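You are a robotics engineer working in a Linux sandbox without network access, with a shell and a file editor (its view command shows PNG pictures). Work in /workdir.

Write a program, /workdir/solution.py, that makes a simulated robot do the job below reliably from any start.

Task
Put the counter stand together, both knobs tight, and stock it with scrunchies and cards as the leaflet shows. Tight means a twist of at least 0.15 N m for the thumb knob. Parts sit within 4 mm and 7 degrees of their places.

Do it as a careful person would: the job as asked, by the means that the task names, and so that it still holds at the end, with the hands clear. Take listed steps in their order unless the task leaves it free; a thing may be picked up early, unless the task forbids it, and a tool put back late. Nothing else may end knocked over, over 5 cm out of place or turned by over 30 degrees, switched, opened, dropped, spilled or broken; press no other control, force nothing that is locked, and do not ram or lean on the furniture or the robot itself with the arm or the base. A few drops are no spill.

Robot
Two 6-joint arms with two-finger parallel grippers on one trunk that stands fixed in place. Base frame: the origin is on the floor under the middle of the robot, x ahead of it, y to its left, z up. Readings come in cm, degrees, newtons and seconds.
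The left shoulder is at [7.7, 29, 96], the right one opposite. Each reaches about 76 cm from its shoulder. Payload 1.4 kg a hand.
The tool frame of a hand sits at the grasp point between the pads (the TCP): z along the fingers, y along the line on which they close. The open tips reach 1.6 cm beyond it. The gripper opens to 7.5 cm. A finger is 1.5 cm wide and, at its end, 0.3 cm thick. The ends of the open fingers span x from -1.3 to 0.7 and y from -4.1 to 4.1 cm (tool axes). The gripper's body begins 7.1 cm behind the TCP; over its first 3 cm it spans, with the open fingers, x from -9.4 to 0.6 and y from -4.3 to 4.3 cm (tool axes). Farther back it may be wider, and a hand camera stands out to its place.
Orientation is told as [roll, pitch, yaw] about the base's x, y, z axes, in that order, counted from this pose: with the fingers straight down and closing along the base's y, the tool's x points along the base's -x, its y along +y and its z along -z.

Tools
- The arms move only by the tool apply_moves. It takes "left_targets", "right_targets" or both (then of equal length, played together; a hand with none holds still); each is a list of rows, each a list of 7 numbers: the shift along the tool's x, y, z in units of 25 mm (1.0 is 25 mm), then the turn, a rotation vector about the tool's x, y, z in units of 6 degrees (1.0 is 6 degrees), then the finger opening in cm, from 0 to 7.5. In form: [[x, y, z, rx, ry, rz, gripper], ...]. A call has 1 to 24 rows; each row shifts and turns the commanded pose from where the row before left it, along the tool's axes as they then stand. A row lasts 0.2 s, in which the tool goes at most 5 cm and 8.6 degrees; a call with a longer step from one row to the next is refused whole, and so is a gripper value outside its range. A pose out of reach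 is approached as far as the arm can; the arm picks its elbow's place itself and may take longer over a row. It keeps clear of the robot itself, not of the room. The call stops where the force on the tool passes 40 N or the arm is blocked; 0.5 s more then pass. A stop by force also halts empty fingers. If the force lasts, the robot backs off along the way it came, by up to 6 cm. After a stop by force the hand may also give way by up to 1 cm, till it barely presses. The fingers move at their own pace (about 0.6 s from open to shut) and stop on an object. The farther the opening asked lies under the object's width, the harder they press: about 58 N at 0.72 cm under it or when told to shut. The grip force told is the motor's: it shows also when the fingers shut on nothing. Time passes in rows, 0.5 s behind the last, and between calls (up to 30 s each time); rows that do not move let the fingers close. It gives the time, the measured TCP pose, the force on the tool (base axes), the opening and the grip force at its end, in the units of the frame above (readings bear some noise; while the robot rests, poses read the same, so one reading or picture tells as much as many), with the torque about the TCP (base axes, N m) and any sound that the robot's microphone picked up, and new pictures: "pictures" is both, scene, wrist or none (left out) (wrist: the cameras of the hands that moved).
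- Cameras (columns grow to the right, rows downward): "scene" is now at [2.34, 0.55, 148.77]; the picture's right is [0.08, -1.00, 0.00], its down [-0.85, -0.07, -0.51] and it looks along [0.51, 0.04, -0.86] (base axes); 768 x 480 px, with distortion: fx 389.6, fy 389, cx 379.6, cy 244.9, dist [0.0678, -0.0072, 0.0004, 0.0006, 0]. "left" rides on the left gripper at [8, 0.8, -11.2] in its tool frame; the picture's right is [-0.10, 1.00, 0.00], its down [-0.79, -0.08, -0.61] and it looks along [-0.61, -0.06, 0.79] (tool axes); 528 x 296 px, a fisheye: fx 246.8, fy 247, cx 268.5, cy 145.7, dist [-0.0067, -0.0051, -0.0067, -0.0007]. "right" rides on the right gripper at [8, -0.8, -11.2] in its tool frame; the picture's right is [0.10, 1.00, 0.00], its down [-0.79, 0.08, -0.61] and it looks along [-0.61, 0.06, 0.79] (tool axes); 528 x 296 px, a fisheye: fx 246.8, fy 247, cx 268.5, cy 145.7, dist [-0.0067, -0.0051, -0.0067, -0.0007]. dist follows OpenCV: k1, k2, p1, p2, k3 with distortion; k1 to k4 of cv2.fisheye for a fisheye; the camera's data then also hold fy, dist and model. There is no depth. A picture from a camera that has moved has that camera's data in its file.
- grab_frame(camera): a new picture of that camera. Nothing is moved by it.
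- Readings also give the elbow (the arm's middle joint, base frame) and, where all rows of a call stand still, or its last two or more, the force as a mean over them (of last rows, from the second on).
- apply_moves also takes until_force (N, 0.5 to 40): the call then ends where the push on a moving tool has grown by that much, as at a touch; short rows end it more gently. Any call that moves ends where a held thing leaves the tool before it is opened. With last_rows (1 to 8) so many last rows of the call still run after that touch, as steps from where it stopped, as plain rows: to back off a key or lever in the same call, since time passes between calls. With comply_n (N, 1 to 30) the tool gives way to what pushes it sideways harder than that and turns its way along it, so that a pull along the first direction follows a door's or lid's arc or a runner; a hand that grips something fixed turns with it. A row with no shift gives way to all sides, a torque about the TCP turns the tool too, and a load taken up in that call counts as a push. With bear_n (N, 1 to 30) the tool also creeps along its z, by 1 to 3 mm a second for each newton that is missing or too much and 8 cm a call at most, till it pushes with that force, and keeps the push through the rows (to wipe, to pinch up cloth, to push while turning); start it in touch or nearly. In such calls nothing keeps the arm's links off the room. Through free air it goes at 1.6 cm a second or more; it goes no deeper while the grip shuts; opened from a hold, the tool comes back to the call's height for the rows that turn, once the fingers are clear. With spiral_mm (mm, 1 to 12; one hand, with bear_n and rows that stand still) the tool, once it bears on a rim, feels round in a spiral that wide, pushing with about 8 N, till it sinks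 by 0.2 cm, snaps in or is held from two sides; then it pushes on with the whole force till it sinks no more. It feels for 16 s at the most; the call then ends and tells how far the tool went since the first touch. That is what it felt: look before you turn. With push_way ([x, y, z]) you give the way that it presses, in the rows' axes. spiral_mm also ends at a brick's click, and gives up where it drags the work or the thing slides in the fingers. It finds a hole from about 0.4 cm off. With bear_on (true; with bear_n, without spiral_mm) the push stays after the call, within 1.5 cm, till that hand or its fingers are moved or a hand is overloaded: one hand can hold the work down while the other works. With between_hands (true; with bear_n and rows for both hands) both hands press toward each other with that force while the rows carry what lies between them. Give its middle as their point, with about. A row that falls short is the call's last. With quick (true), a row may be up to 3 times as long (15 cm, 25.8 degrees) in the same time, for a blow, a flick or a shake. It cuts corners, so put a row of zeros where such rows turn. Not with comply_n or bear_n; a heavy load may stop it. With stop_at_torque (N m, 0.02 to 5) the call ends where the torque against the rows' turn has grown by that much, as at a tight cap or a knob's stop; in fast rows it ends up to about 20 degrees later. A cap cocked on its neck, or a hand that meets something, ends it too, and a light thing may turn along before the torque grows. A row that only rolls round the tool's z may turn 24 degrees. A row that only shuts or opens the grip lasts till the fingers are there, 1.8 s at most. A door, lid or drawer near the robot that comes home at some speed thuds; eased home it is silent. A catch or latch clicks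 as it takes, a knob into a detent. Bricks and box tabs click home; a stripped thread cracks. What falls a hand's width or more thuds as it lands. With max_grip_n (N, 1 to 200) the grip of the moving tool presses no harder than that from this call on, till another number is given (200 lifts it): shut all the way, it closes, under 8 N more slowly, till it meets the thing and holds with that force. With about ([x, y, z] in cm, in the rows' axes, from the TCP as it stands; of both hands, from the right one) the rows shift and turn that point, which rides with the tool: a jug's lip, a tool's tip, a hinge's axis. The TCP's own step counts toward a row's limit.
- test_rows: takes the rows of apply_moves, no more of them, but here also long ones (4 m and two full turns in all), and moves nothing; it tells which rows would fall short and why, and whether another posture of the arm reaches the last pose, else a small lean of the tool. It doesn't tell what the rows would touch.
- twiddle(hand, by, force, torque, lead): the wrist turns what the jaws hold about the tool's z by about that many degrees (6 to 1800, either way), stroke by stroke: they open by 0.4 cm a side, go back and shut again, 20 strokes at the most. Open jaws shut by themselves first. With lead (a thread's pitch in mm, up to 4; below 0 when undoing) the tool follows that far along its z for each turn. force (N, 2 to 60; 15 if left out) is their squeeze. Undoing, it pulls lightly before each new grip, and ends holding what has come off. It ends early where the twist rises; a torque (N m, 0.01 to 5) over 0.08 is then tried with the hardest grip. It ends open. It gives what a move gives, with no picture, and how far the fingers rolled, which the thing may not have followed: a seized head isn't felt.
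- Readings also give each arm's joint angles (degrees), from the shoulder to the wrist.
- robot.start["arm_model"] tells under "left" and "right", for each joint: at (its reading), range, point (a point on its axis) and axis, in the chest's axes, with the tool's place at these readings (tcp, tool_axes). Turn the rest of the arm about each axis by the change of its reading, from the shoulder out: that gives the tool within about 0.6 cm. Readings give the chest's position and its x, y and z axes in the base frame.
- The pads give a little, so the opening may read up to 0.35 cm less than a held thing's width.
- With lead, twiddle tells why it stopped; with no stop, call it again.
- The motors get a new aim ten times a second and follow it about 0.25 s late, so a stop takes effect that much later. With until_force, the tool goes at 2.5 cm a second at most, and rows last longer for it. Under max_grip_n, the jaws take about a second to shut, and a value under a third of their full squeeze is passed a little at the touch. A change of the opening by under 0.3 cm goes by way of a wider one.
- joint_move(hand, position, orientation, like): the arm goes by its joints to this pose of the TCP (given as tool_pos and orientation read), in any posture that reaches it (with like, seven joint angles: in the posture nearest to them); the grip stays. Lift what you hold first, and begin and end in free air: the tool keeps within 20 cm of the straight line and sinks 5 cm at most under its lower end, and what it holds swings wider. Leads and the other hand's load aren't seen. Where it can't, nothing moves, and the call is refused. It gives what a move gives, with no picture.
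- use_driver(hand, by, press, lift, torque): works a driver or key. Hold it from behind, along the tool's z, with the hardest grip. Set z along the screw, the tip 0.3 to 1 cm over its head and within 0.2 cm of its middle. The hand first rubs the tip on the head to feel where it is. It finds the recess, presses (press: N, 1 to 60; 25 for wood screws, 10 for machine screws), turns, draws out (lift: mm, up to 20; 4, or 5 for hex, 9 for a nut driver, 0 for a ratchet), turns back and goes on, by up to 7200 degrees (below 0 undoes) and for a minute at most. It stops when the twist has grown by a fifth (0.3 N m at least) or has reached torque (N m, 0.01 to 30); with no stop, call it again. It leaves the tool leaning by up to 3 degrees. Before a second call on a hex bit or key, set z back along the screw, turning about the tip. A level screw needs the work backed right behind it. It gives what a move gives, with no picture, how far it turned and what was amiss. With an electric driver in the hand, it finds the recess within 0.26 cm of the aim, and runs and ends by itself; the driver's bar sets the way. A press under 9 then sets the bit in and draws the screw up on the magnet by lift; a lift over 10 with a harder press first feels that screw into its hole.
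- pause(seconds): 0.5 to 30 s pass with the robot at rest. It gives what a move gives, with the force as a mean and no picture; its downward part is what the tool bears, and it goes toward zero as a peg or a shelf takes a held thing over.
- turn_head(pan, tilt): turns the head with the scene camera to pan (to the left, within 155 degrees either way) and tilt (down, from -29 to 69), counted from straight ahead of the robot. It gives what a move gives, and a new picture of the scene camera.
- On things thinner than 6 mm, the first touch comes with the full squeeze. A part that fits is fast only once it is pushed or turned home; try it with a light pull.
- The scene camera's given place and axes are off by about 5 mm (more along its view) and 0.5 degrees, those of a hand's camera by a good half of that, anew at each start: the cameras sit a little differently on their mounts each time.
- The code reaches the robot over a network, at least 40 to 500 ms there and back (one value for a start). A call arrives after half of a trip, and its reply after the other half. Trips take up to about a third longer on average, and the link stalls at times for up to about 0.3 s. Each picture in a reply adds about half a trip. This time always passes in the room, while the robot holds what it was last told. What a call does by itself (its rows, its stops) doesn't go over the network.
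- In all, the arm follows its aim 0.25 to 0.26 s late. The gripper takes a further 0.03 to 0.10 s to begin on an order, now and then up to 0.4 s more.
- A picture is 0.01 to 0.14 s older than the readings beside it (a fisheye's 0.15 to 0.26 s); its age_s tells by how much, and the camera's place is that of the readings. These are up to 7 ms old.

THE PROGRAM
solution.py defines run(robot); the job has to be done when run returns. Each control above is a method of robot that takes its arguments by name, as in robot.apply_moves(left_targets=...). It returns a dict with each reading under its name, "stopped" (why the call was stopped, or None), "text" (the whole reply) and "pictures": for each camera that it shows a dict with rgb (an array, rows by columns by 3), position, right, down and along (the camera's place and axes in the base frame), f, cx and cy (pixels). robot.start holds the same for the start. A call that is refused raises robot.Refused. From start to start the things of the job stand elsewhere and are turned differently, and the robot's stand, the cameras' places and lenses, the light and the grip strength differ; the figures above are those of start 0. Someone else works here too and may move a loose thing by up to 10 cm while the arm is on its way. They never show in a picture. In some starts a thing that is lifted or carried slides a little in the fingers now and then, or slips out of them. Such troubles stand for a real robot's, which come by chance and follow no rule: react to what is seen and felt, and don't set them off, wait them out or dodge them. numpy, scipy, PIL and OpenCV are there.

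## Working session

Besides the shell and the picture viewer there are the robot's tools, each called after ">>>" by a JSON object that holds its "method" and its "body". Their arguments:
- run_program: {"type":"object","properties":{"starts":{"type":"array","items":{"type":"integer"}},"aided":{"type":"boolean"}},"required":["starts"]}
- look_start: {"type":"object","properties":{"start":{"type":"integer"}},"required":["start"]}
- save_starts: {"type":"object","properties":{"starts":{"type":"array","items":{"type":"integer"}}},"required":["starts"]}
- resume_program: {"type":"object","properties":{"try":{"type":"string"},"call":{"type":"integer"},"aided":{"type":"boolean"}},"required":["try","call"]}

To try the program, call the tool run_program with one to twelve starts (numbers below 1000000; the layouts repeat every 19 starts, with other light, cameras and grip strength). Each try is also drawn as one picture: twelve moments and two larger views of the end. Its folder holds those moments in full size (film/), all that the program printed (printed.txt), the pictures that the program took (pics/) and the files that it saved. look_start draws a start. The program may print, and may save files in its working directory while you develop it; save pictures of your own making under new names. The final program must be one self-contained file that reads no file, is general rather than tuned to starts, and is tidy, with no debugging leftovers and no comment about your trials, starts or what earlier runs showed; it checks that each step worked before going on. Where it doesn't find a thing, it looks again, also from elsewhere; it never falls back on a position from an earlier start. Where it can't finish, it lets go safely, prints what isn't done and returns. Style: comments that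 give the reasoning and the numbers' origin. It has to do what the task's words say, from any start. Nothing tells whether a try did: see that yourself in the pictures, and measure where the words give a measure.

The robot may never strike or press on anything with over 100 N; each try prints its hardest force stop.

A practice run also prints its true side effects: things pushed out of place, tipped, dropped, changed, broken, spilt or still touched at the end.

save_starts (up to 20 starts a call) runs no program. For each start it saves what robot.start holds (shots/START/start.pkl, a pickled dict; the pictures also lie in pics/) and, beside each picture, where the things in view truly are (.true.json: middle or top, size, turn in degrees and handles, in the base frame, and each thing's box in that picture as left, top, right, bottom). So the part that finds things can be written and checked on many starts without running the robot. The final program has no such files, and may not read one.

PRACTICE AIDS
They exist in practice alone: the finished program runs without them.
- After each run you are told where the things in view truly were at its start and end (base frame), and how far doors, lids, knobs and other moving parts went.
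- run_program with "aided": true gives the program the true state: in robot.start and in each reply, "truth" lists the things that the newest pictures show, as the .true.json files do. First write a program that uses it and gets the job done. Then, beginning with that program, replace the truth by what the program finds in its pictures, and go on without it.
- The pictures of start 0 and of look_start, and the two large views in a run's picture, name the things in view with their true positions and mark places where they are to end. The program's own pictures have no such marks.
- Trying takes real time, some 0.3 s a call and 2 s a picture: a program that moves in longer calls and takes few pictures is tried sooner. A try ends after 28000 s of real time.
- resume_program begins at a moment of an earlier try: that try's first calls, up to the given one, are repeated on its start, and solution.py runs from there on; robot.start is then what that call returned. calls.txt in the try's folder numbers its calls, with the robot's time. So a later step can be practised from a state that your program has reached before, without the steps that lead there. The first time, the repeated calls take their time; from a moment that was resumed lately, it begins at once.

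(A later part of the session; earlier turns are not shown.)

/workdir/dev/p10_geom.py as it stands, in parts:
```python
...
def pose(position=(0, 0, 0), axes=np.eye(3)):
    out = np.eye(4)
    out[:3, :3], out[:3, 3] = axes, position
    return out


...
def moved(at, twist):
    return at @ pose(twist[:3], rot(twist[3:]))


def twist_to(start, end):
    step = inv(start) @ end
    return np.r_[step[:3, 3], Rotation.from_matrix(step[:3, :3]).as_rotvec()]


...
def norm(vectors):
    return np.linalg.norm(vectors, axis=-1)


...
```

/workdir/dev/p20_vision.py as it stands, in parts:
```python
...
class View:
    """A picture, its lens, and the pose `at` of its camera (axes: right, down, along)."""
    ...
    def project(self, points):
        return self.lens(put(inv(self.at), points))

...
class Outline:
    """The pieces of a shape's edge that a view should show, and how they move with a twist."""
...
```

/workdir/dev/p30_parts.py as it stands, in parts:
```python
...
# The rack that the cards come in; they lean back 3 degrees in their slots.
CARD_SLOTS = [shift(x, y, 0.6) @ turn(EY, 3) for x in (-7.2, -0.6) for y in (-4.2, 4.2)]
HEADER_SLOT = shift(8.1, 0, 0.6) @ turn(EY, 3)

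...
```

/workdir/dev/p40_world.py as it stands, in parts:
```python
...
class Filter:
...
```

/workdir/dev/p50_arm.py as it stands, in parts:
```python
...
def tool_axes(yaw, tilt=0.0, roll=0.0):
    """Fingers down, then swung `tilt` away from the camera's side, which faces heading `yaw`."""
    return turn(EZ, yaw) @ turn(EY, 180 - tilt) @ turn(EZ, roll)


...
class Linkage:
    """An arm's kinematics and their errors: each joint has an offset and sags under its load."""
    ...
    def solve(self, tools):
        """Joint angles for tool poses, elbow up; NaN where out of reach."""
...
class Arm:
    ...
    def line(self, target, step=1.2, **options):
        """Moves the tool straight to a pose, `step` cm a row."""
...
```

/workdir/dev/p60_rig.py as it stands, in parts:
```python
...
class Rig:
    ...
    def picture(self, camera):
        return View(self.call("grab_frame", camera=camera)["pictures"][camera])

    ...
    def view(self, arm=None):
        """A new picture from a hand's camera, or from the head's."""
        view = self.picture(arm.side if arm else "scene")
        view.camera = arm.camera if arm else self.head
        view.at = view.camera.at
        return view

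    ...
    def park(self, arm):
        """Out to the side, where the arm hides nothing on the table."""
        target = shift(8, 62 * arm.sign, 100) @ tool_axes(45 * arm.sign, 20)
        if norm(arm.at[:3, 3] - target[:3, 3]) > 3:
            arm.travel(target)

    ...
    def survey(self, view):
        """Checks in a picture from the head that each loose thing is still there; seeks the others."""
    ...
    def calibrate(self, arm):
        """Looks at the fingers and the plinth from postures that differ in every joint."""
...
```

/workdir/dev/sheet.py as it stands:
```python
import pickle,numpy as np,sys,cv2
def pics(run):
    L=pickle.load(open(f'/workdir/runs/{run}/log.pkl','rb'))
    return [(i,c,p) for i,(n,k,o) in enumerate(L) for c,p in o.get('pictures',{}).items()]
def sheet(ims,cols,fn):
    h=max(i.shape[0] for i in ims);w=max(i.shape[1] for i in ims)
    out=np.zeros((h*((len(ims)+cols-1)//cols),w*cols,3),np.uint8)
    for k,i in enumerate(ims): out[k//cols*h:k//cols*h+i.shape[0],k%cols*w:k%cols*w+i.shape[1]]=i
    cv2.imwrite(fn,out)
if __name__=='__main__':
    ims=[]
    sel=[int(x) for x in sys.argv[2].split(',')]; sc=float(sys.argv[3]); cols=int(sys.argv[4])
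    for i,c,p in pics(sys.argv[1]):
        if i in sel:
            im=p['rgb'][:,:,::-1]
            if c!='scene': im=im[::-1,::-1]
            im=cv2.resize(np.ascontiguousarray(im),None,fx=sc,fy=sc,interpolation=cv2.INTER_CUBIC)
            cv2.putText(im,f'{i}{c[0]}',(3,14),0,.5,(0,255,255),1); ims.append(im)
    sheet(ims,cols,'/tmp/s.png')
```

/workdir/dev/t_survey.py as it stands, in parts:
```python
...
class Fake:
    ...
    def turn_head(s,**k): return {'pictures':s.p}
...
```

View /workdir/start0/pics/000_scene.png

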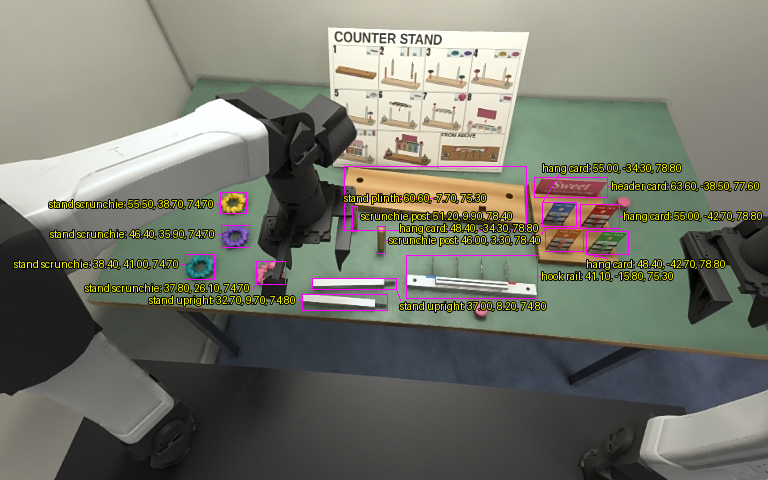

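```bash
cd /workdir; df -h . /tmp | cat; du -sh runs/*; ls runs/004_start2 runs/004_start2/pics | head -30; head -12 runs/004_start2/calls.txt | cut -c1-200; python3 - <<'E'
import pickle,cv2,numpy as np,glob
L=pickle.load(open('/workdir/runs/004_start2/log.pkl','rb'))
fs=sorted(glob.glob('/workdir/runs/004_start2/pics/*.png'))
print(len(fs),[(i,list(o.get('pictures',{}))) for i,(n,k,o) in enumerate(L) if o.get('pictures')][:8])
for f in fs[:6]:
    im=cv2.imread(f)[:,:,::-1]
    print(f,[(i,c) for i,(n,k,o) in enumerate(L) for c,p in o.get('pictures',{}).items() if p['rgb'].shape==im.shape and (p['rgb']==im).all()])
print(L[5][2].keys()); print(L[5][2]['text'])
E
```

```text
Filesystem      Size  Used Avail Use% Mounted on
/dev/vda        252G  1.8G   80G   3% /
/dev/vda        252G  1.8G   80G   3% /
9.0M	runs/002_start7
28M	runs/003_start13
27M	runs/003_start5
28M	runs/003_start8
38M	runs/004_start11
38M	runs/004_start18
38M	runs/004_start2
37M	runs/004_start4
runs/004_start2:
calls.txt
film
film.png
log.pkl
pics
printed.txt
solution.py

runs/004_start2/pics:
000_left.json
000_left.png
000_right.json
000_right.png
000_scene.json
000_scene.png
003_scene.json
003_scene.png
004_left.json
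004_left.png
005_left.json
005_left.png
007_left.json
007_left.png
008_left.json
008_left.png
009_left.json
009_left.png
011_left.json
011_left.png
1 0.9 s joint_move
2 1.9 s joint_move
3 3.2 s turn_head
4 6.6 s apply_moves
5 8.5 s apply_moves
6 9.9 s apply_moves
7 11.8 s apply_moves
8 13.6 s apply_moves
9 15.2 s apply_moves
10 16.1 s apply_moves
11 16.9 s apply_moves
12 17.7 s apply_moves
48 [(0, ['scene', 'right', 'left']), (3, ['scene']), (4, ['left']), (5, ['left']), (6, ['left']), (7, ['left']), (8, ['left']), (9, ['left'])]
/workdir/runs/004_start2/pics/000_left.png [(0, 'left')]
/workdir/runs/004_start2/pics/000_right.png [(0, 'right')]
/workdir/runs/004_start2/pics/000_scene.png [(0, 'scene')]
/workdir/runs/004_start2/pics/003_scene.png [(3, 'scene')]
/workdir/runs/004_start2/pics/004_left.png [(4, 'left')]
/workdir/runs/004_start2/pics/005_left.png [(5, 'left')]
dict_keys(['stopped', 'text', 't', 'left_tool_pos', 'left_orientation', 'left_contact_force', 'left_ft_torque', 'left_gripper_width', 'left_grip_force', 'left_joint angles', 'left_elbow', 'right_tool_pos', 'right_orientation', 'right_contact_force', 'right_ft_torque', 'right_gripper_width', 'right_grip_force', 'right_joint angles', 'right_elbow', "left joints allow a turn about the tool's z of", 'chest position', 'chest axes', 'head pan, tilt', 'truth', 'pictures', 'real', 'cmd', 'path'])
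t: 8.5
left_tool_pos: [39.91, 20.03, 88.36]
left_orientation: [5.7, -17.3, -68.7]
left_contact_force: [7.8, -2.3, -0.1]
left_ft_torque: [-0.01, 0.0, -0.03]
left_gripper_width: 7.51
left_grip_force: 0.0
left_joint angles: [17.1, 13.3, 0.0, 111.5, 39.7, 80.2, -49.3]
left_elbow: [13.65, 27.58, 121.44]
right_tool_pos: [21.96, -50.01, 95.88]
right_orientation: [0.3, -9.4, -0.1]
right_contact_force: [2.5, -2.0, 1.2]
right_ft_torque: [0.0, 0.03, -0.04]
right_gripper_width: 7.47
right_grip_force: 0.1
right_joint angles: [-48.9, -2.6, 0.0, 110.9, 65.7, 82.7, -48.5]
right_elbow: [6.48, -30.49, 122.49]
left joints allow a turn about the tool's z of: [70.0, -180.0]
chest position: [0.02, 0.0, 95.99]
chest axes: [[1.0, 0.0, 0.0], [0.0, 1.0, 0.0], [0.0, 0.0, 1.0]]
head pan, tilt: [0.0, 55.1]
```

```bash
cd /workdir/dev; cat > /tmp/b.py <<'E'
exec(open('/workdir/dev/lab.py').read())
ims=[]
for k in range(19):
    S=pickle.load(open(f'/workdir/shots/{k}/start.pkl','rb'))
    v=View(S['pictures']['scene'])
    im=v.rgb[:,:,::-1].astype(np.uint8).copy()
    for y,c in ((70,(0,0,255)),(-70,(0,0,255)),(90,(255,0,0)),(-90,(255,0,0))):
        P=v.project(np.array([(x,y,0) for x in range(-20,100,10)]))
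        cv2.polylines(im,[np.int32(P)],False,c,2)
    ims.append(cv2.resize(im,None,fx=.4,fy=.4,interpolation=cv2.INTER_AREA))
sheet(ims,5,'/tmp/s.png')
E
python3 /tmp/b.py
```

```text
(no output)
```

View /tmp/s.png

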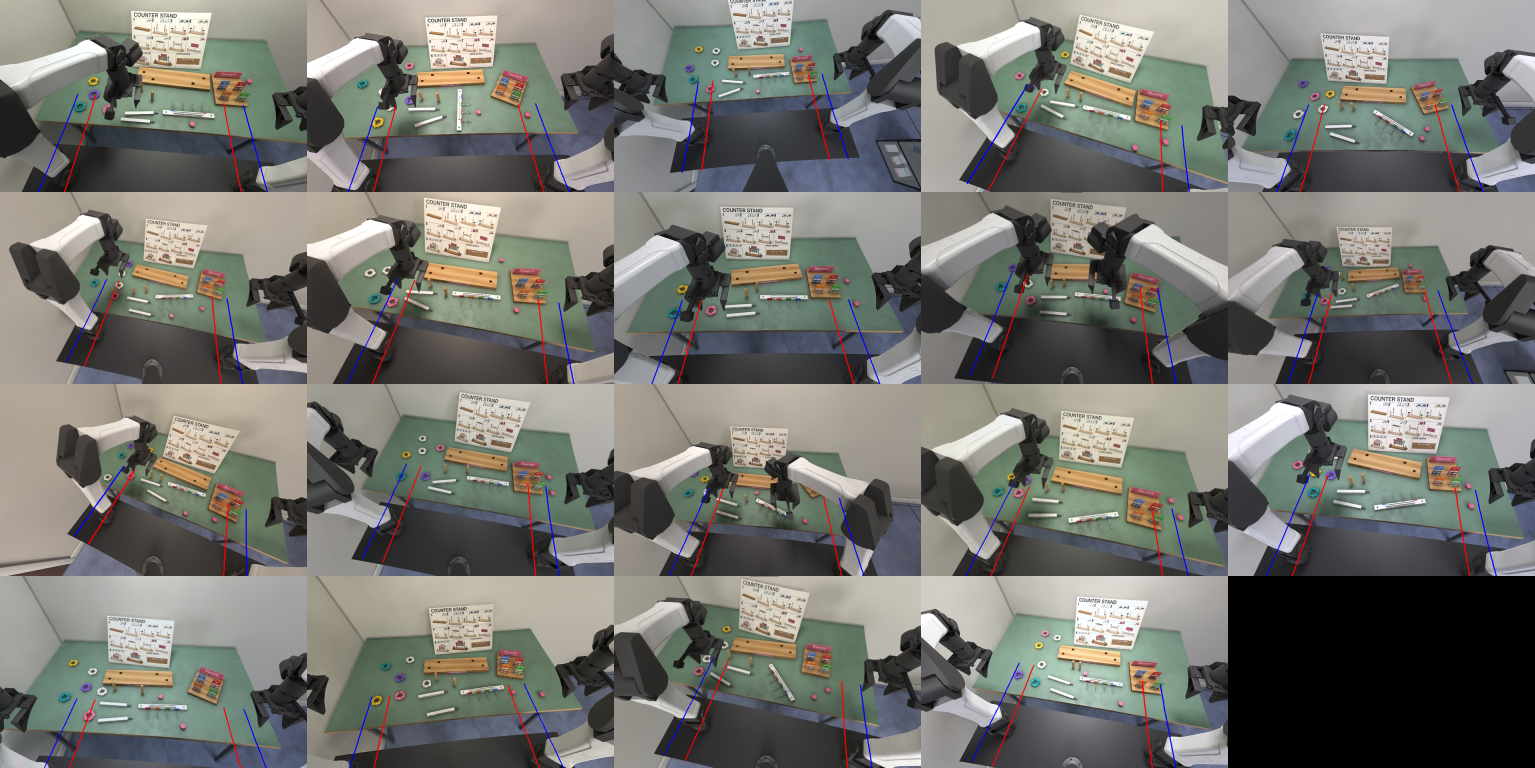

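```bash
cd /workdir/dev; cat > tail_dev.py <<'E'

# ================= DEV HARNESS (not part of the final file)
import pickle, io, time, traceback, os, sys
np.set_printoptions(precision=2, suppress=True, linewidth=200)
DEV = dict(log=[], obs=[], n=0, t=0.0, out=[], truth={}, dir='.')
def _slim(o):
    o = dict(o)
    if 'pictures' in o: o['pictures'] = {c: {k: v for k, v in p.items() if k != 'rgb'} for c, p in o['pictures'].items()}
    return o
def dbg(*a):
    s = f"[{DEV['n']} {DEV['t']:.0f}s] " + ' '.join(str(round(float(x), 2) if isinstance(x, (float, np.floating)) else x) for x in a)
    if DEV['dir']:
        with open('debug.txt', 'a') as f: f.write(s + '\n')
    else: print(s)
class Rec:
    def __init__(s, robot):
        s.r = robot; s.Refused = robot.Refused; s.start = robot.start; DEV['log'].append((DEV['n'], 'start', {}, _slim(robot.start)))
        DEV['truth'] = robot.start.get('truth')
    def __getattr__(s, n):
        def f(**k):
            try: o = getattr(s.r, n)(**k)
            except s.Refused as e:
                DEV['log'].append((DEV['n'], n, k, str(e))); dbg('REFUSED', n, str(e)[:300]); raise
            DEV['n'] += 1; DEV['t'] = o.get('t', DEV['t'])
            DEV['log'].append((DEV['n'], n, k, _slim(o)))
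            if 'truth' in o: DEV['truth'] = o['truth']
            extra = [l for l in o['text'].split('\n') if not l.startswith(('t:', 'left_', 'right_', 'chest', 'head pan', 'left joints', 'right joints')) and l.strip()]
            if extra and n not in ('grab_frame', 'turn_head'): dbg('  >', n, ' | '.join(extra)[:600])
            return o
        return f
class _P(pickle.Pickler):
    def persistent_id(s, o):
        if isinstance(o, Rec): return 'robot'
        if isinstance(o, type) and o.__module__ == Rig.__module__ and globals().get(o.__name__) is o: return o.__name__
def checkpoint(rig, label=''):
    if DEV['dir']:
        with open(f"ck{DEV['n']}.pkl", 'wb') as f: _P(f).dump(rig)
    dbg('CHECKPOINT', label)
def restore(fn, robot):
    class U(pickle.Unpickler):
        def persistent_load(s, i): return robot if i == 'robot' else globals()[i]
    return U(open(fn, 'rb') if isinstance(fn, str) else io.BytesIO(fn)).load()
_obs = Filter.observe
def _observe(self, view, node, shape, cover, *a, **k):
    g = inv(view.camera.at) @ node.at
    fit = _obs(self, view, node, shape, cover, *a, **k)
    px = lambda at: Outline(view, shape, at, fit.cover).pixels.astype(np.float32)
    DEV['obs'].append(dict(n=view.n, cam=view.cam, name=str(node) if isinstance(node, Thing) else 'fingers', guess=px(view.at @ g),
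                           fit=px(view.at @ g @ inv(fit.guess) @ fit.at), match=fit.match, due=fit.due, surprise=fit.surprise, good=fit.good,
                           at=node.at, view=view.at, away=twist_to(fit.guess, fit.at)))
    return fit
Filter.observe = _observe
_vi = View.__init__
def _vinit(self, picture):
    _vi(self, picture); self.n = DEV['n']
    self.cam = ([c for c, p in DEV['log'][-1][3].get('pictures', {}).items() if list(p['position']) == list(picture['position'])] + ['?'])[0] if DEV['log'] else '?'
View.__init__ = _vinit
_run = globals().get('run')
def run(robot):
    t0 = time.process_time()
    DEV['n'] = globals().get('RESUME_N', 0)
    r = Rec(robot)
    try:
        if 'RESUME' in globals():
            import base64, zlib
            experiment(restore(zlib.decompress(base64.b64decode(RESUME)), r))
        elif 'experiment' in globals(): experiment((globals().get('Job') or Rig)(r))
        else: _run(r)
    except Exception:
        dbg(traceback.format_exc()); print(traceback.format_exc()[-500:])
    finally:
        dbg('cpu', time.process_time() - t0)
        if DEV['dir']: pickle.dump((DEV['log'], DEV['obs']), open('log.pkl', 'wb'))
E
cat > build.py <<'E'
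#!/usr/bin/env python3
"""build.py final | dev [exp.py [run n]]"""
import sys,glob,base64,zlib
src=''.join(open(f).read().rstrip('\n')+'\n\n\n' for f in sorted(glob.glob('/workdir/dev/p[0-9][0-9]_*.py'))).rstrip('\n')+'\n'
a=sys.argv[1:]
if a[0]!='final':
    src+=open('/workdir/dev/tail_dev.py').read()
    if len(a)>1: src+=open('/workdir/dev/'+a[1]).read()
    if len(a)>2:
        d=glob.glob(f'/workdir/runs/{a[2]}')[0]
        src+=f"\nRESUME_N={a[3]}\nRESUME={base64.b64encode(zlib.compress(open(f'{d}/ck{a[3]}.pkl','rb').read()))!r}\n"
compile(src,'solution.py','exec')
open('/workdir/solution.py','w').write(src); print(len(src.split('\n')),'lines')
E
chmod +x build.py
cat > show.py <<'E'
#!/usr/bin/env python3
"""show.py run a-b[,c] [scale] [cols] [name filter -> crop round it] [cropw]"""
import sys,pickle,glob,cv2,numpy as np,os
sys.path.insert(0,'/workdir/dev')
from sheet import sheet
def frames(run,sel,sc=1.0,name=None,cw=160):
    d=glob.glob(f'/workdir/runs/{run}')[0]
    log,obs=pickle.load(open(d+'/log.pkl','rb'))
    files=sorted(glob.glob(d+'/pics/*.png'),key=lambda f:int(os.path.basename(f).split('_')[0]))
    nums=sorted({int(os.path.basename(f).split('_')[0]) for f in files})
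    ent=[(n,o) for n,_,k,o in log if isinstance(o,dict) and o.get('pictures')]
    ims=[]
    for (n,o),fn in list(zip(ent[::-1],nums[::-1]))[::-1]:
        if n not in sel: continue
        for c in o['pictures']:
            im=cv2.imread(f'{d}/pics/{fn:03d}_{c}.png'); my=[b for b in obs if b['n']==n and b['cam']==c]
            im=cv2.resize(im,None,fx=sc,fy=sc,interpolation=cv2.INTER_CUBIC if sc>=1 else cv2.INTER_AREA)
            for b in my if not os.environ.get('RAW') else []:
                for key,col in ((('guess',(0,255,255)),) if os.environ.get('GUESS') else ())+(('fit',(255,0,0) if b['good'] else (0,0,255)),):
                    for p in b[key]:
                        x,y=np.rint((p+.5)*sc-.5).astype(int); im[y:y+1+(sc>1.4),x:x+1+(sc>1.4)]=col
            lab=f'{n}{c[0]}'
            if name:
                m=[b for b in my if name in b['name'] and len(b['fit'])]
                if not m: continue
                x,y=(m[-1]['fit'].min(0)+m[-1]['fit'].max(0))/2
                im=cv2.getRectSubPix(im,(int(cw*sc),int(cw*.75*sc)),(float(x*sc),float(y*sc))); lab+=f" m{m[-1]['match']:.2f} d{m[-1]['due']:.0f} s{m[-1]['surprise']:.0f}"
            elif c=='scene' and not os.environ.get('FULL'): im=cv2.getRectSubPix(im,(int(528*sc),int(296*sc)),(384*sc,225*sc))
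            if c!='scene': im=im[::-1,::-1]
            im=np.ascontiguousarray(im); cv2.putText(im,lab,(3,14),0,.5,(0,255,255),1); ims.append(im)
    return ims
if __name__=='__main__':
    a=sys.argv[1:]+[None]*6; sel=set()
    for s in a[1].split(','):
        s=[int(x) for x in s.split('-')]; sel|=set(range(s[0],s[-1]+1))
    ims=[]
    for d in sorted(glob.glob('/workdir/runs/'+a[0])):
        for im in frames(os.path.basename(d),sel,float(a[2] or 1),a[4],int(a[5] or 160)):
            cv2.putText(im,d.split('start')[1],(3,30),0,.45,(0,255,255),1); ims.append(im)
    sheet(ims,int(a[3] or 3),'/tmp/s.png'); print(len(ims))
E
chmod +x show.py
sed -i 's/for x in (-7.2, -0.6)/for x in (-7.75, -1.15)/; s/HEADER_SLOT = shift(8.1/HEADER_SLOT = shift(7.55/' p30_parts.py
cat > e1.py <<'E'
def experiment(rig):
    for arm in rig.arms: rig.park(arm)
    rig.survey(rig.turn_head(0, 55))
    dbg([str(t) for t in rig.things if t.state=='lost'])
    for arm in rig.arms:
        rig.calibrate(arm)
        rng=np.random.default_rng(0); home=arm.at
        for i in range(5):
            target=moved(home,rng.normal(size=6)*[.5,.5,.5,.02,.02,.02]); e=[]
            for k in range(4):
                arm.line(target); t=twist_to(arm.at,target); e.append((norm(t[:3])*10,norm(t[3:])/DEG))
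            dbg(arm.side,np.array(e).T.ravel())
        rig.park(arm)
    rig.survey(rig.view())
    dbg([str(t) for t in rig.things if t.state=='lost'])
    checkpoint(rig)
E
./build.py dev e1.py
```

```text
1222 lines
```

>>> {"method": "run_program", "body": {"starts": [0,1,3,6], "aided": true}}

```text
start 0: the program ran to its end; ended at 5 s after 4 calls; force stops 0; side effects: none; picture: runs/005_start0/film.png
truly, at the start (base frame, cm): stand plinth middle [60.6, -7.7, 75.3], turned 87.0 degrees; stand upright middle [32.7, 9.7, 74.8], turned 90.0 degrees; scrunchie post middle [51.2, 9.9, 78.4], turned -93.0 degrees; stand upright middle [37.0, 8.2, 74.8], turned 96.0 degrees; scrunchie post middle [46.0, 3.3, 78.4], turned -109.0 degrees; hook rail middle [41.1, -15.8, 75.3], turned 90.0 degrees; header card middle [63.6, -38.5, 77.6], turned -90.0 degrees; hang card middle [55.0, -42.7, 78.8], turned -90.0 degrees; hang card middle [48.4, -34.3, 78.8], turned -90.0 degrees; hang card middle [48.4, -42.7, 78.8], turned -90.0 degrees; hang card middle [55.0, -34.3, 78.8], turned -90.0 degrees; stand scrunchie middle [46.4, 35.9, 74.7], turned -6.0 degrees; stand scrunchie middle [37.8, 26.1, 74.7], turned 178.0 degrees; stand scrunchie middle [69.0, 26.1, 74.7], turned 18.0 degrees; stand scrunchie middle [38.4, 41.0, 74.7], turned -4.0 degrees; stand scrunchie middle [55.5, 38.7, 74.7], turned 59.0 degrees
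truly, at the end (base frame, cm): stand plinth middle [60.6, -7.7, 75.3], turned 87.0 degrees; stand upright middle [32.7, 9.7, 74.8], turned 90.0 degrees; scrunchie post middle [51.2, 9.9, 78.4], turned -93.0 degrees; stand upright middle [37.0, 8.2, 74.8], turned 96.0 degrees; scrunchie post middle [46.0, 3.3, 78.4], turned -109.0 degrees; hook rail middle [41.1, -15.8, 75.3], turned 90.0 degrees; header card middle [63.6, -38.5, 77.6], turned -90.0 degrees; hang card middle [55.0, -42.7, 78.8], turned -90.0 degrees; hang card middle [48.4, -34.3, 78.8], turned -90.0 degrees; hang card middle [48.4, -42.7, 78.8], turned -90.0 degrees; hang card middle [55.0, -34.3, 78.8], turned -90.0 degrees; stand scrunchie middle [46.4, 35.9, 74.7], turned -6.0 degrees; stand scrunchie middle [37.8, 26.1, 74.7], turned 178.0 degrees; stand scrunchie middle [69.0, 26.1, 74.7], turned 18.0 degrees; stand scrunchie middle [38.4, 41.0, 74.7], turned -4.0 degrees; stand scrunchie middle [55.5, 38.7, 74.7], turned 59.0 degrees
^^^^^^^^^^^^^^^
  File "solution.py", line 1207, in experiment
    for arm in rig.arms: rig.park(arm)
                         ~~~~~~~~^^^^^
  File "solution.py", line 1085, in park
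    arm.travel(target)
    ~~~~~~~~~~^^^^^^^^
  File "solution.py", line 1013, in travel
    raise Trouble(f"the {self.side} arm stopped on its way: {reply['stopped']}")
<run_path>.Trouble: the left arm stopped on its way: stopped in row 15 (left hand): the arm was blocked; the commanded pose is now the measured one

start 1: the program ran to its end; ended at 102 s after 67 calls; force stops 0; side effects: none; picture: runs/005_start1/film.png
truly, at the start (base frame, cm): stand plinth middle [65.7, 3.4, 75.3], turned -88.0 degrees; stand upright middle [36.8, 13.7, 74.8], turned 108.0 degrees; scrunchie post middle [50.6, 20.1, 78.4], turned -70.0 degrees; stand upright middle [43.8, 18.0, 74.8], turned 90.0 degrees; scrunchie post middle [49.4, 10.3, 78.4], turned -94.0 degrees; hook rail middle [43.7, -4.3, 75.3], turned -2.0 degrees; header card middle [63.8, -36.0, 77.6], turned -118.0 degrees; hang card middle [54.2, -35.7, 78.8], turned -118.0 degrees; hang card middle [52.3, -25.2, 78.8], turned -118.0 degrees; hang card middle [48.4, -32.7, 78.8], turned -118.0 degrees; hang card middle [58.1, -28.3, 78.8], turned -118.0 degrees; stand scrunchie middle [50.3, 26.8, 74.7], turned -162.0 degrees; stand scrunchie middle [78.1, 31.4, 74.7], turned -84.0 degrees; stand scrunchie middle [56.9, 43.5, 74.7], turned -158.0 degrees; stand scrunchie middle [62.9, 57.4, 74.7], turned -128.0 degrees; stand scrunchie middle [36.9, 41.4, 74.7], turned -145.0 degrees
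truly, at the end (base frame, cm): stand plinth middle [65.7, 3.4, 75.3], turned -88.0 degrees; stand upright middle [36.8, 13.7, 74.8], turned 108.0 degrees; scrunchie post middle [50.6, 20.1, 78.4], turned -70.0 degrees; stand upright middle [43.8, 18.0, 74.8], turned 90.0 degrees; scrunchie post middle [49.4, 10.3, 78.4], turned -94.0 degrees; hook rail middle [43.7, -4.3, 75.3], turned -2.0 degrees; header card middle [63.8, -36.0, 77.6], turned -118.0 degrees; hang card middle [54.2, -35.7, 78.8], turned -118.0 degrees; hang card middle [52.3, -25.2, 78.8], turned -118.0 degrees; hang card middle [48.4, -32.7, 78.8], turned -118.0 degrees; hang card middle [58.1, -28.3, 78.8], turned -118.0 degrees; stand scrunchie middle [50.3, 26.8, 74.7], turned -162.0 degrees; stand scrunchie middle [78.1, 31.4, 74.7], turned -84.0 degrees; stand scrunchie middle [56.9, 43.5, 74.7], turned -158.0 degrees; stand scrunchie middle [62.9, 57.4, 74.7], turned -128.0 degrees; stand scrunchie middle [36.9, 41.4, 74.7], turned -145.0 degrees

start 3: the program ran to its end; ended at 1 s after 4 calls; force stops 0; side effects: none; picture: runs/005_start3/film.png
truly, at the start (base frame, cm): stand plinth middle [56.0, 2.4, 75.3], turned -95.0 degrees; stand upright middle [32.3, 23.2, 74.8], turned 78.0 degrees; scrunchie post middle [44.7, 18.7, 78.4], turned -111.0 degrees; stand upright middle [39.0, 19.1, 74.8], turned 96.0 degrees; scrunchie post middle [45.0, 10.7, 78.4], turned -70.0 degrees; hook rail middle [38.2, -5.1, 75.3], turned -88.0 degrees; header card middle [58.6, -28.5, 77.6], turned -90.0 degrees; hang card middle [50.0, -32.7, 78.8], turned -90.0 degrees; hang card middle [43.4, -24.3, 78.8], turned -90.0 degrees; hang card middle [43.4, -32.7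, 78.8], turned -90.0 degrees; hang card middle [50.0, -24.3, 78.8], turned -90.0 degrees; stand scrunchie middle [44.6, 43.5, 74.7], turned -29.0 degrees; stand scrunchie middle [50.6, 54.4, 74.7], turned 131.0 degrees; stand scrunchie middle [56.1, 37.4, 74.7], turned 177.0 degrees; stand scrunchie middle [29.7, 42.1, 74.7], turned 87.0 degrees; stand scrunchie middle [78.3, 32.1, 74.7], turned -22.0 degrees
truly, at the end (base frame, cm): stand plinth middle [56.0, 2.4, 75.3], turned -95.0 degrees; stand upright middle [32.3, 23.2, 74.8], turned 78.0 degrees; scrunchie post middle [44.7, 18.7, 78.4], turned -111.0 degrees; stand upright middle [39.0, 19.1, 74.8], turned 96.0 degrees; scrunchie post middle [45.0, 10.7, 78.4], turned -70.0 degrees; hook rail middle [38.2, -5.1, 75.3], turned -88.0 degrees; header card middle [58.6, -28.5, 77.6], turned -90.0 degrees; hang card middle [50.0, -32.7, 78.8], turned -90.0 degrees; hang card middle [43.4, -24.3, 78.8], turned -90.0 degrees; hang card middle [43.4, -32.7, 78.8], turned -90.0 degrees; hang card middle [50.0, -24.3, 78.8], turned -90.0 degrees; stand scrunchie middle [44.6, 43.5, 74.7], turned -29.0 degrees; stand scrunchie middle [50.6, 54.4, 74.7], turned 131.0 degrees; stand scrunchie middle [56.1, 37.4, 74.7], turned 177.0 degrees; stand scrunchie middle [29.7, 42.1, 74.7], turned 87.0 degrees; stand scrunchie middle [78.3, 32.1, 74.7], turned -22.0 degrees
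, **{self.side + "_targets": rows[first:first + 24]}, **options)
  File "solution.py", line 1034, in call
    reply = getattr(self.robot, name)(**arguments)
  File "solution.py", line 1153, in f
    try: o = getattr(s.r, n)(**k)
             ~~~~~~~~~~~~~~~^^^^^
           ~~~~~~~~~~~~^^
Refused: 7.51 is not a number from 0 to 7.5

start 6: the program ran to its end; ended at 9 s after 6 calls; force stops 0; side effects: none; picture: runs/005_start6/film.png
truly, at the start (base frame, cm): stand plinth middle [53.3, 9.9, 75.3], turned -89.0 degrees; stand upright middle [31.1, 28.5, 74.8], turned 75.0 degrees; scrunchie post middle [43.4, 25.2, 78.4], turned -92.0 degrees; stand upright middle [38.3, 29.0, 74.8], turned 97.0 degrees; scrunchie post middle [39.5, 15.4, 78.4], turned -98.0 degrees; hook rail middle [39.3, -1.0, 75.3], turned -85.0 degrees; header card middle [61.0, -26.9, 77.6], turned -83.0 degrees; hang card middle [52.9, -32.0, 78.8], turned -83.0 degrees; hang card middle [45.4, -24.5, 78.8], turned -83.0 degrees; hang card middle [46.3, -32.8, 78.8], turned -83.0 degrees; hang card middle [51.9, -23.7, 78.8], turned -83.0 degrees; stand scrunchie middle [54.4, 40.1, 74.7], turned -156.0 degrees; stand scrunchie middle [30.2, 42.7, 74.7], turned 144.0 degrees; stand scrunchie middle [49.5, 53.8, 74.7], turned 90.0 degrees; stand scrunchie middle [30.4, 52.6, 74.7], turned -149.0 degrees; stand scrunchie middle [65.2, 47.5, 74.7], turned -175.0 degrees
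truly, at the end (base frame, cm): stand plinth middle [53.3, 9.9, 75.3], turned -89.0 degrees; stand upright middle [31.1, 28.5, 74.8], turned 75.0 degrees; scrunchie post middle [43.4, 25.2, 78.4], turned -92.0 degrees; stand upright middle [38.3, 29.0, 74.8], turned 97.0 degrees; scrunchie post middle [39.5, 15.4, 78.4], turned -98.0 degrees; hook rail middle [39.3, -1.0, 75.3], turned -85.0 degrees; header card middle [61.0, -26.9, 77.6], turned -83.0 degrees; hang card middle [52.9, -32.0, 78.8], turned -83.0 degrees; hang card middle [45.4, -24.5, 78.8], turned -83.0 degrees; hang card middle [46.3, -32.8, 78.8], turned -83.0 degrees; hang card middle [51.9, -23.7, 78.8], turned -83.0 degrees; stand scrunchie middle [54.4, 40.1, 74.7], turned -156.0 degrees; stand scrunchie middle [30.2, 42.7, 74.7], turned 144.0 degrees; stand scrunchie middle [49.5, 53.8, 74.7], turned 90.0 degrees; stand scrunchie middle [30.4, 52.6, 74.7], turned -149.0 degrees; stand scrunchie middle [65.2, 47.5, 74.7], turned -175.0 degrees
, **{self.side + "_targets": rows[first:first + 24]}, **options)
  File "solution.py", line 1034, in call
    reply = getattr(self.robot, name)(**arguments)
  File "solution.py", line 1153, in f
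    try: o = getattr(s.r, n)(**k)
             ~~~~~~~~~~~~~~~^^^^^
           ~~~~~~~~~~~~^^
Refused: 7.51 is not a number from 0 to 7.5
```

```bash
cd /workdir/dev; cat ../runs/005_start0/debug.txt | head -5; cat ../runs/005_start1/debug.txt; python3 - <<'E'
import pickle
L,_=pickle.load(open('/workdir/runs/005_start0/log.pkl','rb')); print(L[-1][3]['text'])
E
./show.py 005_start1 3-70 1 3
```

```text
[4 4s]   > apply_moves the left forearm leant on something, up to 26 N | stops so far: 1 | stopped in row 15 (left hand): the arm was blocked; the commanded pose is now the measured one
[4 4s] Traceback (most recent call last):
  File "solution.py", line 1199, in run
    elif 'experiment' in globals(): experiment((globals().get('Job') or Rig)(r))
                                    ~~~~~~~~~~^^^^^^^^^^^^^^^^^^^^^^^^^^^^^^^^^^
[7 11s] []
[19 36s] left [2.94 0.79 2.41 2.02 0.49 0.37 0.5  0.29]
[23 40s] left [3.88 2.45 2.15 2.26 0.46 0.59 0.41 0.39]
[27 44s] left [2.28 1.4  2.88 1.42 0.25 0.13 0.18 0.09]
[31 48s] left [2.42 1.03 0.88 1.58 0.23 0.31 0.05 0.35]
[35 52s] left [4.06 2.12 1.65 1.75 0.66 0.43 0.27 0.31]
[49 79s] right [2.62 1.68 1.49 2.02 0.24 0.43 0.59 0.52]
[53 84s] right [1.84 1.23 0.98 1.49 0.48 0.23 0.2  0.12]
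[57 88s] right [1.41 0.78 0.64 1.46 0.36 0.21 0.22 0.3 ]
[61 92s] right [3.32 2.78 2.45 4.67 0.25 0.46 0.39 0.7 ]
[65 96s] right [0.89 0.27 1.81 1.07 0.18 0.13 0.39 0.18]
[67 102s] []
[67 102s] CHECKPOINT 
[67 102s] cpu 6.4
t: 4.5
left_tool_pos: [24.19, 53.0, 98.39]
left_orientation: [-6.2, -11.6, 31.3]
left_contact_force: [0.9, 0.3, 0.3]
left_ft_torque: [-0.03, 0.01, -0.01]
left_gripper_width: 7.49
left_grip_force: 0.1
left_joint angles: [-54.1, 5.7, 0.0, 96.8, 69.2, 79.8, -22.7]
left_elbow: [8.5, 33.97, 122.08]
right_tool_pos: [26.4, -46.25, 96.19]
right_orientation: [-0.4, 0.1, -0.2]
right_contact_force: [-0.4, 0.8, -0.7]
right_ft_torque: [0.0, 0.0, -0.03]
right_gripper_width: 7.5
right_grip_force: 0.1
right_joint angles: [-33.0, 5.4, 0.0, 103.1, 71.4, 90.4, -32.8]
right_elbow: [9.55, -32.52, 122.27]
left joints allow a turn about the tool's z of: [100.0, -150.0]
the left forearm leant on something, up to 26 N
chest position: [-0.02, -0.01, 96.0]
chest axes: [[1.0, 0.0001, 0.0], [-0.0001, 1.0, 0.0], [0.0, 0.0, 1.0]]
head pan, tilt: [4.5, 59.0]
stops so far: 1
stopped in row 15 (left hand): the arm was blocked; the commanded pose is now the measured one
10
```

View /workdir/runs/005_start0/film.png

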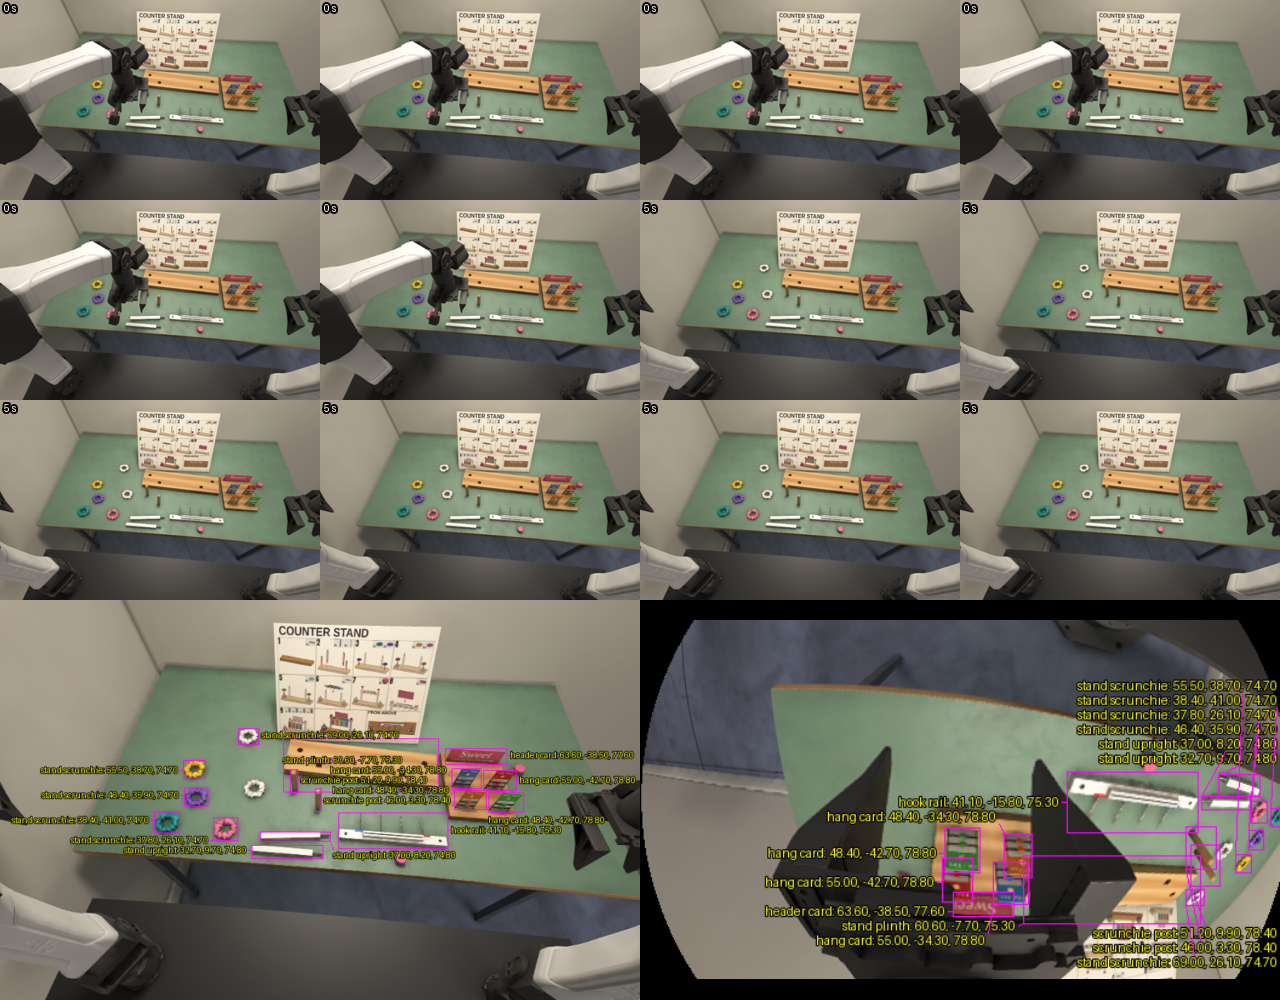

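View /tmp/s.png

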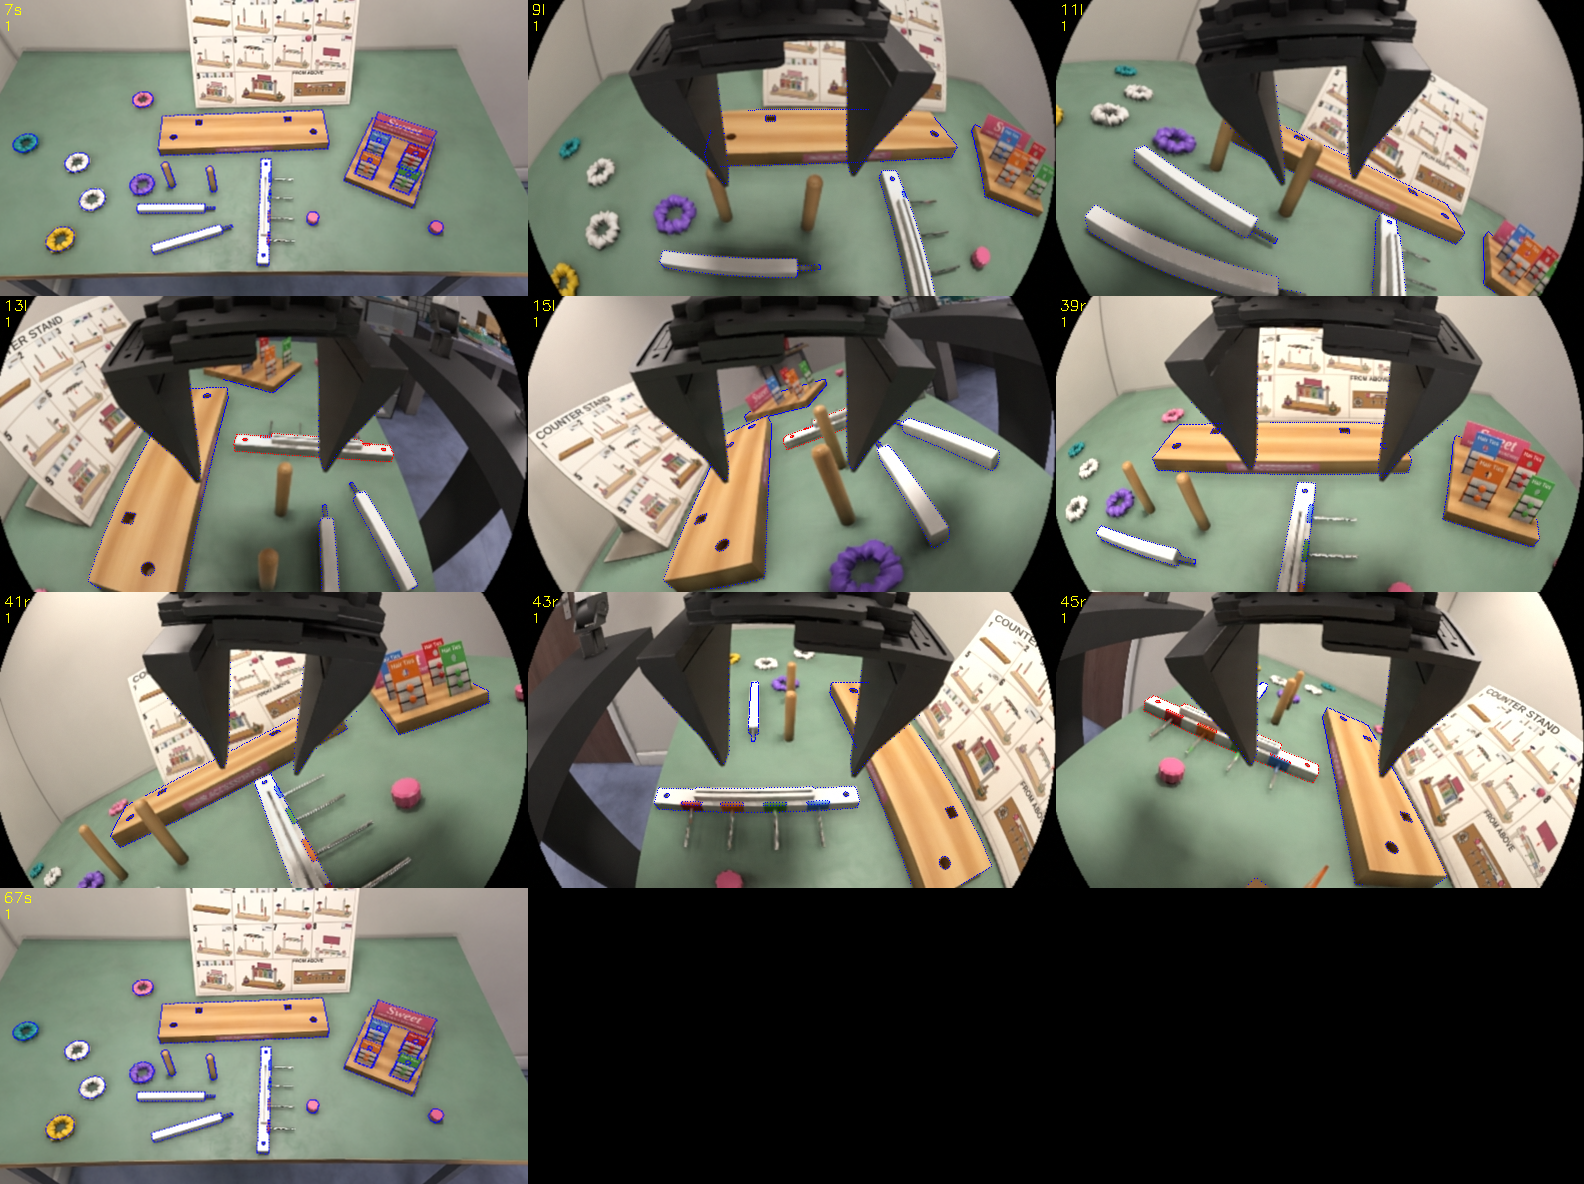

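```bash
cd /workdir/dev; cat >> lab.py <<'E'
def load(run):
    return pickle.load(open(glob.glob(f'/workdir/runs/{run}')[0]+'/log.pkl','rb'))
def reading(o,h):
    return pose(o[h+'_tool_pos'],Rotation.from_euler('xyz',o[h+'_orientation'],degrees=True).as_matrix())@tool_axes(0)
def track(L,h):
    """yields n, commanded poses of the call, reading"""
    aim=None
    for n,name,k,o in L:
        if not isinstance(o,dict): continue
        if name=='joint_move' and k['hand']==h:
            aim=pose(k['position'],Rotation.from_euler('xyz',k['orientation'],degrees=True).as_matrix())@tool_axes(0); yield n,[aim],reading(o,h),o
        elif name=='apply_moves' and h+'_targets' in k and aim is not None:
            A=[]
            for r in k[h+'_targets']:
                aim=moved(aim,np.r_[np.array(r[:3])*2.5,np.array(r[3:6])*6*DEG]); A.append(aim)
            yield n,A,reading(o,h),o
E
cat > /tmp/b.py <<'E'
exec(open('/workdir/dev/lab.py').read())
L,obs=load('005_start1')
for h,s in (('left',1),('right',-1)):
    K=Linkage(Filter(),s); pc=pr=0
    for n,A,R,o in track(L,h):
        c,r=K.solve(A[-1])/DEG,K.solve(R)/DEG
        print(n,len(A),'dc',c-pc,'dr',r-pr,'lag',c-r); pc,pr=c,r
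E
python3 /tmp/b.py | head -30
```

```text
3 1 dc [-16.62  13.94   2.32  73.12  -0.65 -16.42] dr [-16.6   13.84   2.44  73.02  -0.63 -16.4 ] lag [-0.02  0.1  -0.11  0.1  -0.03 -0.02]
4 16 dc [105.13 -10.53   3.48  -7.96 -13.34  58.4 ] dr [105.05  -9.4    2.68  -7.31 -13.05  58.09] lag [ 0.06 -1.03  0.69 -0.55 -0.32  0.28]
8 22 dc [-113.83   27.63  -13.84  -12.38   20.72  -66.78] dr [-113.57   25.8   -12.76  -12.82   20.    -66.15] lag [-0.2   0.81 -0.38 -0.12  0.4  -0.35]
10 7 dc [ -7.45 -21.4   52.19 -60.71   4.12 -25.95] dr [ -7.54 -20.13  51.61 -60.31   4.45 -25.83] lag [-0.11 -0.45  0.19 -0.51  0.06 -0.47]
12 18 dc [ 14.62  35.19 -78.01  78.87 -17.48 116.89] dr [ 14.16  34.03 -77.38  77.96 -16.99 116.06] lag [ 0.35  0.7  -0.44  0.4  -0.42  0.35]
14 5 dc [ 14.86 -21.77  52.36 -52.57 -16.03  19.73] dr [ 14.82 -20.19  51.4  -51.48 -15.74  19.61] lag [ 0.39 -0.88  0.52 -0.68 -0.72  0.47]
16 1 dc [ 0.14  1.8   0.15 -0.46 -0.69  0.58] dr [ 0.35  0.18  0.14 -0.56 -1.08  0.62] lag [ 0.17  0.75  0.52 -0.59 -0.32  0.43]
17 1 dc [-0.56  0.33  0.01  0.3   1.17 -0.15] dr [-0.32  0.31  0.23 -0.22  0.7   0.08] lag [-0.06  0.77  0.3  -0.07  0.15  0.2 ]
18 1 dc [ 0.49  0.03 -0.86  0.85 -1.14 -0.44] dr [ 0.31  0.09 -0.02  0.4  -0.74  0.  ] lag [ 0.12  0.71 -0.53  0.39 -0.25 -0.24]
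19 1 dc [-0.53 -0.21 -0.64 -0.49  1.18 -0.43] dr [-0.27  0.13 -0.8   0.2   0.68 -0.31] lag [-0.14  0.37 -0.38 -0.31  0.24 -0.36]
20 1 dc [ 1.75 -2.03  2.14 -1.68 -1.57  1.13] dr [ 1.34 -0.54  1.34 -1.6  -1.05  0.59] lag [ 0.27 -1.12  0.43 -0.4  -0.27  0.18]
21 1 dc [ 0.07 -0.33 -1.13  1.11  0.97 -0.85] dr [ 0.29 -0.39 -0.19  0.64  0.1  -0.35] lag [ 0.05 -1.06 -0.51  0.07  0.6  -0.32]
22 1 dc [-0.58  0.26 -0.34 -1.14  0.2   0.57] dr [-0.35 -0.04 -0.22 -0.56  0.46 -0.02] lag [-0.19 -0.76 -0.62 -0.51  0.34  0.28]
23 1 dc [ 0.49  0.42  0.56  0.84 -1.14  0.37] dr [ 0.23  0.05 -0.01  0.03 -0.43  0.34] lag [ 0.08 -0.39 -0.05  0.29 -0.36  0.31]
24 2 dc [-2.82 -2.53  1.61  1.27  1.93 -3.51] dr [-2.32 -2.26  1.3   1.1   1.13 -2.64] lag [-0.42 -0.67  0.26  0.46  0.44 -0.56]
25 1 dc [-0.12  1.   -1.43 -0.13 -0.18 -0.01] dr [-0.28  0.13 -0.23 -0.04  0.05 -0.12] lag [-0.26  0.21 -0.94  0.37  0.2  -0.45]
26 1 dc [ 0.52  0.5  -0.16  0.01 -0.4   0.43] dr [ 0.29  0.13 -0.61  0.26 -0.11  0.15] lag [-0.02  0.57 -0.49  0.12 -0.09 -0.17]
27 1 dc [-0.48 -0.03  1.59 -0.97  0.03 -0.16] dr [-0.32  0.01  0.41 -0.39  0.1  -0.16] lag [-0.19  0.53  0.69 -0.47 -0.16 -0.16]
28 2 dc [ 2.31  4.27 -5.96  5.3  -1.64  4.48] dr [ 2.06  3.99 -4.37  4.24 -1.49  4.07] lag [ 0.06  0.81 -0.9   0.59 -0.31  0.24]
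29 1 dc [-0.36  0.1  -0.48  0.22  0.76 -0.86] dr [-0.15  0.14 -0.62  0.44  0.06 -0.34] lag [-0.15  0.76 -0.76  0.37  0.39 -0.28]
30 1 dc [ 0.24 -0.18  0.54 -0.88  0.35  0.52] dr [ 0.12  0.14 -0.17 -0.09  0.08  0.23] lag [-0.04  0.45 -0.06 -0.42  0.66  0.02]
31 1 dc [-0.25 -0.74  1.   -0.27  0.04 -0.38] dr [-0.11 -0.01  0.32 -0.31  0.4  -0.11] lag [-0.18 -0.28  0.62 -0.37  0.29 -0.25]
32 1 dc [ 0.57 -3.36  4.95 -5.06  0.05 -1.48] dr [ 0.21 -2.41  5.05 -4.9   0.02 -1.13] lag [ 0.18 -1.24  0.52 -0.53  0.32 -0.59]
33 1 dc [ 0.09 -0.33 -0.38 -0.17  0.01 -0.04] dr [ 0.15 -0.48  0.09  0.04  0.05 -0.18] lag [ 0.13 -1.09  0.05 -0.75  0.29 -0.45]
34 1 dc [-0.23  0.59 -0.75 -0.21 -0.14  0.57] dr [ 0.05 -0.01 -0.19 -0.36  0.    0.03] lag [-0.16 -0.49 -0.52 -0.6   0.14  0.09]
35 1 dc [-0.29  0.62 -0.01  0.59 -0.15  0.44] dr [-0.2   0.1  -0.07 -0.06 -0.09  0.15] lag [-0.25  0.03 -0.45  0.04  0.08  0.38]
36 21 dc [ 88.9  -21.24 -13.06  44.51  13.54 -42.98] dr [ 88.44 -20.67 -13.25  44.02  13.12 -42.01] lag [ 0.21 -0.54 -0.27  0.52  0.5  -0.59]
5 1 dc [-24.77   6.28   0.29  82.92  -0.87 -24.48] dr [-24.77   6.28   0.29  82.92  -0.87 -24.48] lag [ 0.  0. -0.  0. -0.  0.]
6 10 dc [-63.74  -2.87   5.51 -17.76  14.87 -17.5 ] dr [-63.43  -3.44   5.34 -17.36  14.4  -17.16] lag [-0.31  0.57  0.17 -0.39  0.47 -0.34]
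37 24 dc [118.2   34.97 -26.88  -5.61 -21.94  72.89] dr [117.67  34.91 -26.06  -5.85 -20.74  72.11] lag [ 0.22  0.63 -0.64 -0.16 -0.74  0.43]
```

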